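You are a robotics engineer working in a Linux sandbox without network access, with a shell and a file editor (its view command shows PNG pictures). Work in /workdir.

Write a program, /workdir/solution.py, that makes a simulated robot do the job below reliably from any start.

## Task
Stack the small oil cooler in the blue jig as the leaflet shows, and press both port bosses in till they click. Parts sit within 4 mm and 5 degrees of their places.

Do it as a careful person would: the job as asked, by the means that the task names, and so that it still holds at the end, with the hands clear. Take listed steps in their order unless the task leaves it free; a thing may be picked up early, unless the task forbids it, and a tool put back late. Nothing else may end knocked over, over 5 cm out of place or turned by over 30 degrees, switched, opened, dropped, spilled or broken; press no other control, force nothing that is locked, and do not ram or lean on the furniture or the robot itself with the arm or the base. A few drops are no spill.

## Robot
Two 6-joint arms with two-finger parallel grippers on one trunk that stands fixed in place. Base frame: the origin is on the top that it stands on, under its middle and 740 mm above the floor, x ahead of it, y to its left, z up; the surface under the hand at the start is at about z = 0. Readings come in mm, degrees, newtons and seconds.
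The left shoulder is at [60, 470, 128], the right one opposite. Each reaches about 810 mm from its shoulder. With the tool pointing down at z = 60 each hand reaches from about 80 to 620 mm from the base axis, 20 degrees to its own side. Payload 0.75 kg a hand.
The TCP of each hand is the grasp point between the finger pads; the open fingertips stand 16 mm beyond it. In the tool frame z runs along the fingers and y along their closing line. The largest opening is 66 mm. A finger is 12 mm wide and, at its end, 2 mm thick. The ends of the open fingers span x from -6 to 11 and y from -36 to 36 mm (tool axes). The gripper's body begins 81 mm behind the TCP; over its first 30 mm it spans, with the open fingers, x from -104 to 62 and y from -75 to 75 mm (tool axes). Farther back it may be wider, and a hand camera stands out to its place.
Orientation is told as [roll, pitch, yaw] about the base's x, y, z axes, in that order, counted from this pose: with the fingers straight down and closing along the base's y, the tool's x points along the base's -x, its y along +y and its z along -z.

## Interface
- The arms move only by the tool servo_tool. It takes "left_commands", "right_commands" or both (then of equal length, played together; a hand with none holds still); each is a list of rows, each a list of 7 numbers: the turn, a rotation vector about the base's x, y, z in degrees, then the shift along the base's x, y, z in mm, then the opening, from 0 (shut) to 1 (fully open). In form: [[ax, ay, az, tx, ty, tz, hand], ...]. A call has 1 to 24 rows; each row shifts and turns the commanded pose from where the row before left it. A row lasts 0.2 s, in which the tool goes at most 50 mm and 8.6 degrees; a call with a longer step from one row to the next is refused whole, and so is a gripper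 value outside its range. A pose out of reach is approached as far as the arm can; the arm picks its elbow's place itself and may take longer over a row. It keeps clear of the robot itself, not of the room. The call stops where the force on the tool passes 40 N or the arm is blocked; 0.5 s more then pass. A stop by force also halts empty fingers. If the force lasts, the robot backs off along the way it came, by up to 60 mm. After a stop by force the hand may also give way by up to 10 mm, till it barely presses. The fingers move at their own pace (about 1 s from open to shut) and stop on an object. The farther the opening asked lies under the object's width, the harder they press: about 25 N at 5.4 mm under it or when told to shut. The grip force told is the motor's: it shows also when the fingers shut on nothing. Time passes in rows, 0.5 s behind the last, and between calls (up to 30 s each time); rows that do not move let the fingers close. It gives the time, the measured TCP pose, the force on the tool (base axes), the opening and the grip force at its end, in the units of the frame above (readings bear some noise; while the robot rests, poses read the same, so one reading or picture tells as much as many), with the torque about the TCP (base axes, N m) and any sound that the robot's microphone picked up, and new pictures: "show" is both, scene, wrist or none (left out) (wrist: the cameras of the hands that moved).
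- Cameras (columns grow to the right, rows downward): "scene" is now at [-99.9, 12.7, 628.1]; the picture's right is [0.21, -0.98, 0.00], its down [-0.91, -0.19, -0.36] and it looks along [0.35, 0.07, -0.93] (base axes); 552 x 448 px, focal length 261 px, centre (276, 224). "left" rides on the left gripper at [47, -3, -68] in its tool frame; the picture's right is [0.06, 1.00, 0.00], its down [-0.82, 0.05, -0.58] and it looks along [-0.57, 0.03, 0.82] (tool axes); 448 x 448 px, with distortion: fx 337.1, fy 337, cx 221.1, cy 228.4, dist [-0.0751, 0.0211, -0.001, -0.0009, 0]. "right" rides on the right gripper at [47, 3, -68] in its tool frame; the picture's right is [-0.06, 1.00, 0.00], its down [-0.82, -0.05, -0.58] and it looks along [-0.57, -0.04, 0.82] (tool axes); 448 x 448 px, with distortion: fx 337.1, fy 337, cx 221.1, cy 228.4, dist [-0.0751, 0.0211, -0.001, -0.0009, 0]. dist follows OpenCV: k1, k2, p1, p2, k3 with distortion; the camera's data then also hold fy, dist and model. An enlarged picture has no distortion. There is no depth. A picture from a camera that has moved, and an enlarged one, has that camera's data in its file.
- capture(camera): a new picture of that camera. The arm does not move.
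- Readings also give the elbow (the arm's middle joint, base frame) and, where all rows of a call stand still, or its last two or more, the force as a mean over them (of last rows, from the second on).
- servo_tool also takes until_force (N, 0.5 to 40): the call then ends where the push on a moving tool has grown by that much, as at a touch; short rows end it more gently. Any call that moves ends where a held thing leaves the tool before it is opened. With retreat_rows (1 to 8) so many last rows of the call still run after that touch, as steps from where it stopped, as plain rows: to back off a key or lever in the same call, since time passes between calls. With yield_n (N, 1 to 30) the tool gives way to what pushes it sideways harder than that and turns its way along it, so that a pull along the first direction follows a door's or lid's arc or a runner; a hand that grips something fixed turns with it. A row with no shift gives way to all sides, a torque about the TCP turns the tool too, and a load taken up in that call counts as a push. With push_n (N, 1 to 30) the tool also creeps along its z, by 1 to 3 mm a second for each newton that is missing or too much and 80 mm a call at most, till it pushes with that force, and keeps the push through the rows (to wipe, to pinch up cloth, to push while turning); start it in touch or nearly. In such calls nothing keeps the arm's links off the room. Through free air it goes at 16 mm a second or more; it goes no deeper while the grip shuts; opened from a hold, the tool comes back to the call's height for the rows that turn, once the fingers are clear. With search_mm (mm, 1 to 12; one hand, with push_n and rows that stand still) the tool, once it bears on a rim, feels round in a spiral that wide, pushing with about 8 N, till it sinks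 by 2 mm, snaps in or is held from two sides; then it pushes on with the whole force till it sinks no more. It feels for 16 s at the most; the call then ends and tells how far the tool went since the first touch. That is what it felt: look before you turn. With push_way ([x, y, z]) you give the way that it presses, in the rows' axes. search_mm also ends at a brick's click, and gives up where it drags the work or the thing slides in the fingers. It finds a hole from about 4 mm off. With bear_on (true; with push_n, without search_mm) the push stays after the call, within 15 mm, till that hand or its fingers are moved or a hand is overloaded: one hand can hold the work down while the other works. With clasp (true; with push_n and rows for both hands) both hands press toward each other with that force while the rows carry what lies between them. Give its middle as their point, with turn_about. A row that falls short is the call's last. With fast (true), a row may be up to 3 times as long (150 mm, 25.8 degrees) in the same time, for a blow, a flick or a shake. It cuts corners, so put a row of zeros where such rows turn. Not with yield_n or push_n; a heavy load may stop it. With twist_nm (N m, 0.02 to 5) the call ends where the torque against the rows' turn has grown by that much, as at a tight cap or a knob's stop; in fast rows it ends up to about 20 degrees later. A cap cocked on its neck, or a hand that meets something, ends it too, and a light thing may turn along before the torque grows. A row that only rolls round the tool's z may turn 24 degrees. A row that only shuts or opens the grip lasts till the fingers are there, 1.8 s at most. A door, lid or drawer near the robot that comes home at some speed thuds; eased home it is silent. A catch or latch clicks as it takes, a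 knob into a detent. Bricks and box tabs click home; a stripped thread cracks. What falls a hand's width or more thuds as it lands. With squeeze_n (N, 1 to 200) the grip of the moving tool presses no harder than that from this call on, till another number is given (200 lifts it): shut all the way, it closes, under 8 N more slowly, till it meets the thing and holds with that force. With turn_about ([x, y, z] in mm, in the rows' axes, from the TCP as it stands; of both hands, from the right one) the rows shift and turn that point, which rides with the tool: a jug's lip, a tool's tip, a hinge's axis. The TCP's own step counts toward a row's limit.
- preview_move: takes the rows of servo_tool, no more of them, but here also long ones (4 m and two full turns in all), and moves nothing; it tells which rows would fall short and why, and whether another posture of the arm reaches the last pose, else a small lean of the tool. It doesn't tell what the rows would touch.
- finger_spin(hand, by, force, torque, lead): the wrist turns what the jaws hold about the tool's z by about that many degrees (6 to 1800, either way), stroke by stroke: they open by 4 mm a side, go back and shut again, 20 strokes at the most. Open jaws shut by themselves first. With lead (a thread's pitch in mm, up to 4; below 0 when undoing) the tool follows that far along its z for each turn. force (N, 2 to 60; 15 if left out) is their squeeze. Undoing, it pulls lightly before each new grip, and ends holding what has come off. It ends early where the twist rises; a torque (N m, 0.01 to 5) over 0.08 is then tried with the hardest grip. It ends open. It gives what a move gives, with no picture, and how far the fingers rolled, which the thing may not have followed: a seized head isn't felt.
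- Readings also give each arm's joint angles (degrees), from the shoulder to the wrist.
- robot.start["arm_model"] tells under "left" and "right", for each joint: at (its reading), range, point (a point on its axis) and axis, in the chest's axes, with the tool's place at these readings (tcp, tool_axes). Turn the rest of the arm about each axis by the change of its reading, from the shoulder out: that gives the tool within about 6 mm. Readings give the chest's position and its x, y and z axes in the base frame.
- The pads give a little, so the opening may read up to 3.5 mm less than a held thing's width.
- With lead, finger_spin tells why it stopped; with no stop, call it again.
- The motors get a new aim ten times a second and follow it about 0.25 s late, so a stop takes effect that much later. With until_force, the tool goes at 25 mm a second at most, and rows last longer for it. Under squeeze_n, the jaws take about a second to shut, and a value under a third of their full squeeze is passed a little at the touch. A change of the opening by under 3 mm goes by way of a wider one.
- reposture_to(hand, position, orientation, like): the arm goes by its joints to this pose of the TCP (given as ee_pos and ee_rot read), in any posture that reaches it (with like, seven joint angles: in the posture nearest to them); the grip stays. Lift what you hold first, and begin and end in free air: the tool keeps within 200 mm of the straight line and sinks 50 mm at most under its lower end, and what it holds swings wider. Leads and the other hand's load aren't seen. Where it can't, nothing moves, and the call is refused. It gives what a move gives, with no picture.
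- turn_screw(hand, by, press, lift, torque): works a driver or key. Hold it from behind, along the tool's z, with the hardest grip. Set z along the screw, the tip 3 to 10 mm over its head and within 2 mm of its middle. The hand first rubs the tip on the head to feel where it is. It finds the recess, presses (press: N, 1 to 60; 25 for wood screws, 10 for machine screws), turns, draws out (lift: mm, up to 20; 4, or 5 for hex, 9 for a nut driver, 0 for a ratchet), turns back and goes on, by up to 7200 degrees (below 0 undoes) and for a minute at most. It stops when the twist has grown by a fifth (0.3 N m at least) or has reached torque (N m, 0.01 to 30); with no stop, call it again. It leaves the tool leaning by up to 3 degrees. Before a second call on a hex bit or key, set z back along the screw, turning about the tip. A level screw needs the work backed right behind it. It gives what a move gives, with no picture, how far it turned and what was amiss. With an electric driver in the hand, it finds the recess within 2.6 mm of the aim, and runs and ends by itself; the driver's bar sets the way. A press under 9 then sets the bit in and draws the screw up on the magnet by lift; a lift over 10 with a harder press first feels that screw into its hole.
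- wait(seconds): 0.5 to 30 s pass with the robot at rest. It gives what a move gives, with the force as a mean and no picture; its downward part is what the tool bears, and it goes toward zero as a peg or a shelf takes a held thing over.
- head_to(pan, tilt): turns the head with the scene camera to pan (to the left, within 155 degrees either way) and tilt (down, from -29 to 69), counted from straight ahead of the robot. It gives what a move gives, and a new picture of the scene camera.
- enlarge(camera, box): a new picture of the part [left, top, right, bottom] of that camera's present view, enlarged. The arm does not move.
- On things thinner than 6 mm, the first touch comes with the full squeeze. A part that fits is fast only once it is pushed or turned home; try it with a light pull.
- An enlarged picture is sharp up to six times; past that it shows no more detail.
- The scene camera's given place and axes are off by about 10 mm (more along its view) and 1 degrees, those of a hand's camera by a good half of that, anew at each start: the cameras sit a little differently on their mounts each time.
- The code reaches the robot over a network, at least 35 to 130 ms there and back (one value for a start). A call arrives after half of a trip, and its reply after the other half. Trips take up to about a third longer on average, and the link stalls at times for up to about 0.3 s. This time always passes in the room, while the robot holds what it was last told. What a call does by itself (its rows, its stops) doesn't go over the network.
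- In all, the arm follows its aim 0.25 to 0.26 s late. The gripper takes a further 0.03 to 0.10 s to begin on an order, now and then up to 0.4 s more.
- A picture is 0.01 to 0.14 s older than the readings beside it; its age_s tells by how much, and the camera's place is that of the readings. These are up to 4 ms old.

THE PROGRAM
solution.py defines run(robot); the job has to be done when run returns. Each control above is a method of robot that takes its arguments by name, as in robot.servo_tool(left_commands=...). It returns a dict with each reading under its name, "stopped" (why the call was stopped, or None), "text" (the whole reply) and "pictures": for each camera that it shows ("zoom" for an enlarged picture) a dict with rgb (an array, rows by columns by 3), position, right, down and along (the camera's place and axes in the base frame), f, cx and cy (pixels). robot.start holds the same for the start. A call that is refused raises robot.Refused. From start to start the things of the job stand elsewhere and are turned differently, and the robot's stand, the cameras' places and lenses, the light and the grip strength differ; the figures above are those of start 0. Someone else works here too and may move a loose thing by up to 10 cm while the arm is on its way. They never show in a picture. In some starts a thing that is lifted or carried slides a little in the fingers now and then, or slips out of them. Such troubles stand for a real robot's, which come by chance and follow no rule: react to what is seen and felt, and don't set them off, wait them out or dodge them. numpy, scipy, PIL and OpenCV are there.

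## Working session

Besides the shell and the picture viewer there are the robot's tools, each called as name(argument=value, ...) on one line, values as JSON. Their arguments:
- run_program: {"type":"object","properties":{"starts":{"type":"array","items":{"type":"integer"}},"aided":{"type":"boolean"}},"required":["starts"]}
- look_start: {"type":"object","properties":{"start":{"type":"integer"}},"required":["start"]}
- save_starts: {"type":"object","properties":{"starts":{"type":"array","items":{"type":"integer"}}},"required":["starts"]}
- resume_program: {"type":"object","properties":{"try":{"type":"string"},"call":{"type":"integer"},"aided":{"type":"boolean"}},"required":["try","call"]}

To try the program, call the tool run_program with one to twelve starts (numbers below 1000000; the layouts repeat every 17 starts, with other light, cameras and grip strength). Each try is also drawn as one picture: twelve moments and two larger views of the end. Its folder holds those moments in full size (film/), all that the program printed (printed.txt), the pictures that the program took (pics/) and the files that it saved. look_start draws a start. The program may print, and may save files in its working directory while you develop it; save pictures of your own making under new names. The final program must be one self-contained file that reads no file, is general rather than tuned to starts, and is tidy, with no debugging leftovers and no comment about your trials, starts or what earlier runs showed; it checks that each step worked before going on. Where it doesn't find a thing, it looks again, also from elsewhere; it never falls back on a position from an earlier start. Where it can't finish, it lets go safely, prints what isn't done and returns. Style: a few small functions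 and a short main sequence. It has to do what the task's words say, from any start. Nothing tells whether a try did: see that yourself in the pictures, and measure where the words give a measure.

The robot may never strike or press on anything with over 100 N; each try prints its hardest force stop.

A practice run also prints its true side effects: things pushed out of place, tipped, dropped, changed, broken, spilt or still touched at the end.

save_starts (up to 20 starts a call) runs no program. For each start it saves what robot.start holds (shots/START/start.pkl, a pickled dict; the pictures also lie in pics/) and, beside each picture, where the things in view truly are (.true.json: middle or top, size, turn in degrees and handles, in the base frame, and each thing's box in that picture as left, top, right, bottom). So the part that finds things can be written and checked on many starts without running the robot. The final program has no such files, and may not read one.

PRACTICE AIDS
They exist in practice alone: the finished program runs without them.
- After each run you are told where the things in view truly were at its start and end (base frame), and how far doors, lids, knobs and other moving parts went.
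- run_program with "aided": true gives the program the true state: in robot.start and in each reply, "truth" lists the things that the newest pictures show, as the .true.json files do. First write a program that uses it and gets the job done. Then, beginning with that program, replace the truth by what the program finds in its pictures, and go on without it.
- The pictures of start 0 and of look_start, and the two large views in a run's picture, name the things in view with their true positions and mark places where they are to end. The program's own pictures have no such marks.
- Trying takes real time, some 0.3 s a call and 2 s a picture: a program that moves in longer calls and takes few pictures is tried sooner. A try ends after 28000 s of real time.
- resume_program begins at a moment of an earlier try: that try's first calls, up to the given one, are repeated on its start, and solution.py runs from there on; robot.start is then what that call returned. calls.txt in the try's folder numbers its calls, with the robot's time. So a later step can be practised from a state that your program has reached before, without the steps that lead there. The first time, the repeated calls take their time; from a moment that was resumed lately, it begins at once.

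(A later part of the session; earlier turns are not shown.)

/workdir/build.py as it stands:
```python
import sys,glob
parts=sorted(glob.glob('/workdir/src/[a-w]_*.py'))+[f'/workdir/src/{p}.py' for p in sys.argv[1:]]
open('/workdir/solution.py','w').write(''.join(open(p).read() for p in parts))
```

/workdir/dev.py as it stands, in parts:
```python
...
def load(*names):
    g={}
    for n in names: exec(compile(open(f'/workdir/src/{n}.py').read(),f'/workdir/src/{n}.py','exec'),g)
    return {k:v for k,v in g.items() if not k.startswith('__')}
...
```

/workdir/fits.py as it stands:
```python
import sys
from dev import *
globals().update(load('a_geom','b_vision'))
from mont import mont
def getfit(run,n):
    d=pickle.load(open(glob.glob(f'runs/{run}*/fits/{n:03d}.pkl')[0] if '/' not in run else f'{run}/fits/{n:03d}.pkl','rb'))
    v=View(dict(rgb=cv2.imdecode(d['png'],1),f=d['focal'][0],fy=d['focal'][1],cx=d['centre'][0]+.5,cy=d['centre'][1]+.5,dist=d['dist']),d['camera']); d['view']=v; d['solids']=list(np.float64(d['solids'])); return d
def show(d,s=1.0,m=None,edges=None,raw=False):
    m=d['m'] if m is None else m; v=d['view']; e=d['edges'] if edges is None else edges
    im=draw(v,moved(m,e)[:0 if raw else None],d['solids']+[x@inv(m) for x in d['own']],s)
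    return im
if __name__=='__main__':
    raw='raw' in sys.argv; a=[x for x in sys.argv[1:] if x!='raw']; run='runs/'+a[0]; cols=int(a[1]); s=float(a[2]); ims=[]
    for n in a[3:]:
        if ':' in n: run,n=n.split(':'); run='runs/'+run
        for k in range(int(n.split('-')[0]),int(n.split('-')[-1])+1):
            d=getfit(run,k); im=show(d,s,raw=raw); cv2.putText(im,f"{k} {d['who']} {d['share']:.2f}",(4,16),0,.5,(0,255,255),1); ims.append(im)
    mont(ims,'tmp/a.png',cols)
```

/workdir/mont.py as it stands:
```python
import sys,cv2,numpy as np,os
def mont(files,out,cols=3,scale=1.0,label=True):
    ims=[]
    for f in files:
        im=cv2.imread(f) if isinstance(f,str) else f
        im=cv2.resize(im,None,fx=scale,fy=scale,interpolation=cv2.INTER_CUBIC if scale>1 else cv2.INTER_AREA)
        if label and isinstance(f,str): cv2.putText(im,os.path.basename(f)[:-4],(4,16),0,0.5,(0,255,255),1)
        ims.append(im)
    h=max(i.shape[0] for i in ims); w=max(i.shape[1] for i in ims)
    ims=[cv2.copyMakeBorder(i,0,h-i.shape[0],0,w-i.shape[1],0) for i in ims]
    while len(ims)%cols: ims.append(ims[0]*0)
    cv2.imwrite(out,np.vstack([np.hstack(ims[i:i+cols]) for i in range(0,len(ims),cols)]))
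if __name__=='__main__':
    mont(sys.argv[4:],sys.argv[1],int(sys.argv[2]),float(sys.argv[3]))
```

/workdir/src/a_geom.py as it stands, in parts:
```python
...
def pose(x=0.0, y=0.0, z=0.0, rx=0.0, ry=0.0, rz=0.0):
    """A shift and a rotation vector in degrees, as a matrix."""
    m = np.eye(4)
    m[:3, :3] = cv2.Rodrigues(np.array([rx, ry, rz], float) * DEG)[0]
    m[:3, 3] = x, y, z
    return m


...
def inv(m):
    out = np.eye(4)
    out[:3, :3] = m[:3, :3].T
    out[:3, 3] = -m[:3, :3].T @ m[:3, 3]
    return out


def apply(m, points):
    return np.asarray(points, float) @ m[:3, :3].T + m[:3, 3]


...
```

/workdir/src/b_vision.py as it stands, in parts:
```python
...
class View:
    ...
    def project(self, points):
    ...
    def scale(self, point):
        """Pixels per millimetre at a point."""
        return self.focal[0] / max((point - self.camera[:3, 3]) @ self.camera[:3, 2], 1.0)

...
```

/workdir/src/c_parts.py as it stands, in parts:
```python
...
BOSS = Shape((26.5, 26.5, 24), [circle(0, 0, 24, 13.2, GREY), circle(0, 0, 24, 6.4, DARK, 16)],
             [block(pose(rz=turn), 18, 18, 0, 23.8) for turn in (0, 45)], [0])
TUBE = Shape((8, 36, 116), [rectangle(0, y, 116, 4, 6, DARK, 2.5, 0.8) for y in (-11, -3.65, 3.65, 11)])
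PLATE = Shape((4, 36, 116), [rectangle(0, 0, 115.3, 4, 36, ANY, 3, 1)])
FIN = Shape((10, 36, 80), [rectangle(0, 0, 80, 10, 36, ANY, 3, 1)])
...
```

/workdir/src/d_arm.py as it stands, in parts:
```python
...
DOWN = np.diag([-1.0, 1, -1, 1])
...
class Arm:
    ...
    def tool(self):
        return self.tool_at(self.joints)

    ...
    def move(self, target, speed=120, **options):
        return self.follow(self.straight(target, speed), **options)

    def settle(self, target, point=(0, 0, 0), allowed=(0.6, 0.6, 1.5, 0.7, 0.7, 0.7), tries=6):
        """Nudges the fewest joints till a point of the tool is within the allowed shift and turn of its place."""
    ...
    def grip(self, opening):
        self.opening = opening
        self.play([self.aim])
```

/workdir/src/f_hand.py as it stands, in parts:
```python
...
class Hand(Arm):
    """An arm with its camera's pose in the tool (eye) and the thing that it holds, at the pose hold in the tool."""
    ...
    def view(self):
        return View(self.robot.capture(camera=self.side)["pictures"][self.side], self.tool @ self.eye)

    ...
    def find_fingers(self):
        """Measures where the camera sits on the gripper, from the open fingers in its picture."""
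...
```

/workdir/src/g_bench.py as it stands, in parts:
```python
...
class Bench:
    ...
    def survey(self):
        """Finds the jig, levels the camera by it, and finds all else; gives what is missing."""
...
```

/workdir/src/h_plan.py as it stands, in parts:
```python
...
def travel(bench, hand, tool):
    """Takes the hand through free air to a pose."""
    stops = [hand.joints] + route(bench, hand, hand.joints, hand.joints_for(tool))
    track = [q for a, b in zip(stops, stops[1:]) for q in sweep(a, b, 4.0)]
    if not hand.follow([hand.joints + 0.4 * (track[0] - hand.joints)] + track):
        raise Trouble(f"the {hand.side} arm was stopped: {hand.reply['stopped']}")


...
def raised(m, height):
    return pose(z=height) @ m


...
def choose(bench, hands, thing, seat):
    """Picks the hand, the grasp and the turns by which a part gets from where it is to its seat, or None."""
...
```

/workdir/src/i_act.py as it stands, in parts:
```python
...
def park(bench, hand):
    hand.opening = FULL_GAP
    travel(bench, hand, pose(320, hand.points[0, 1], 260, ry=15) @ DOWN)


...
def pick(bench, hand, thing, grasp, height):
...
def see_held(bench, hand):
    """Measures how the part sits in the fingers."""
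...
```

View /workdir/tmp/a.png

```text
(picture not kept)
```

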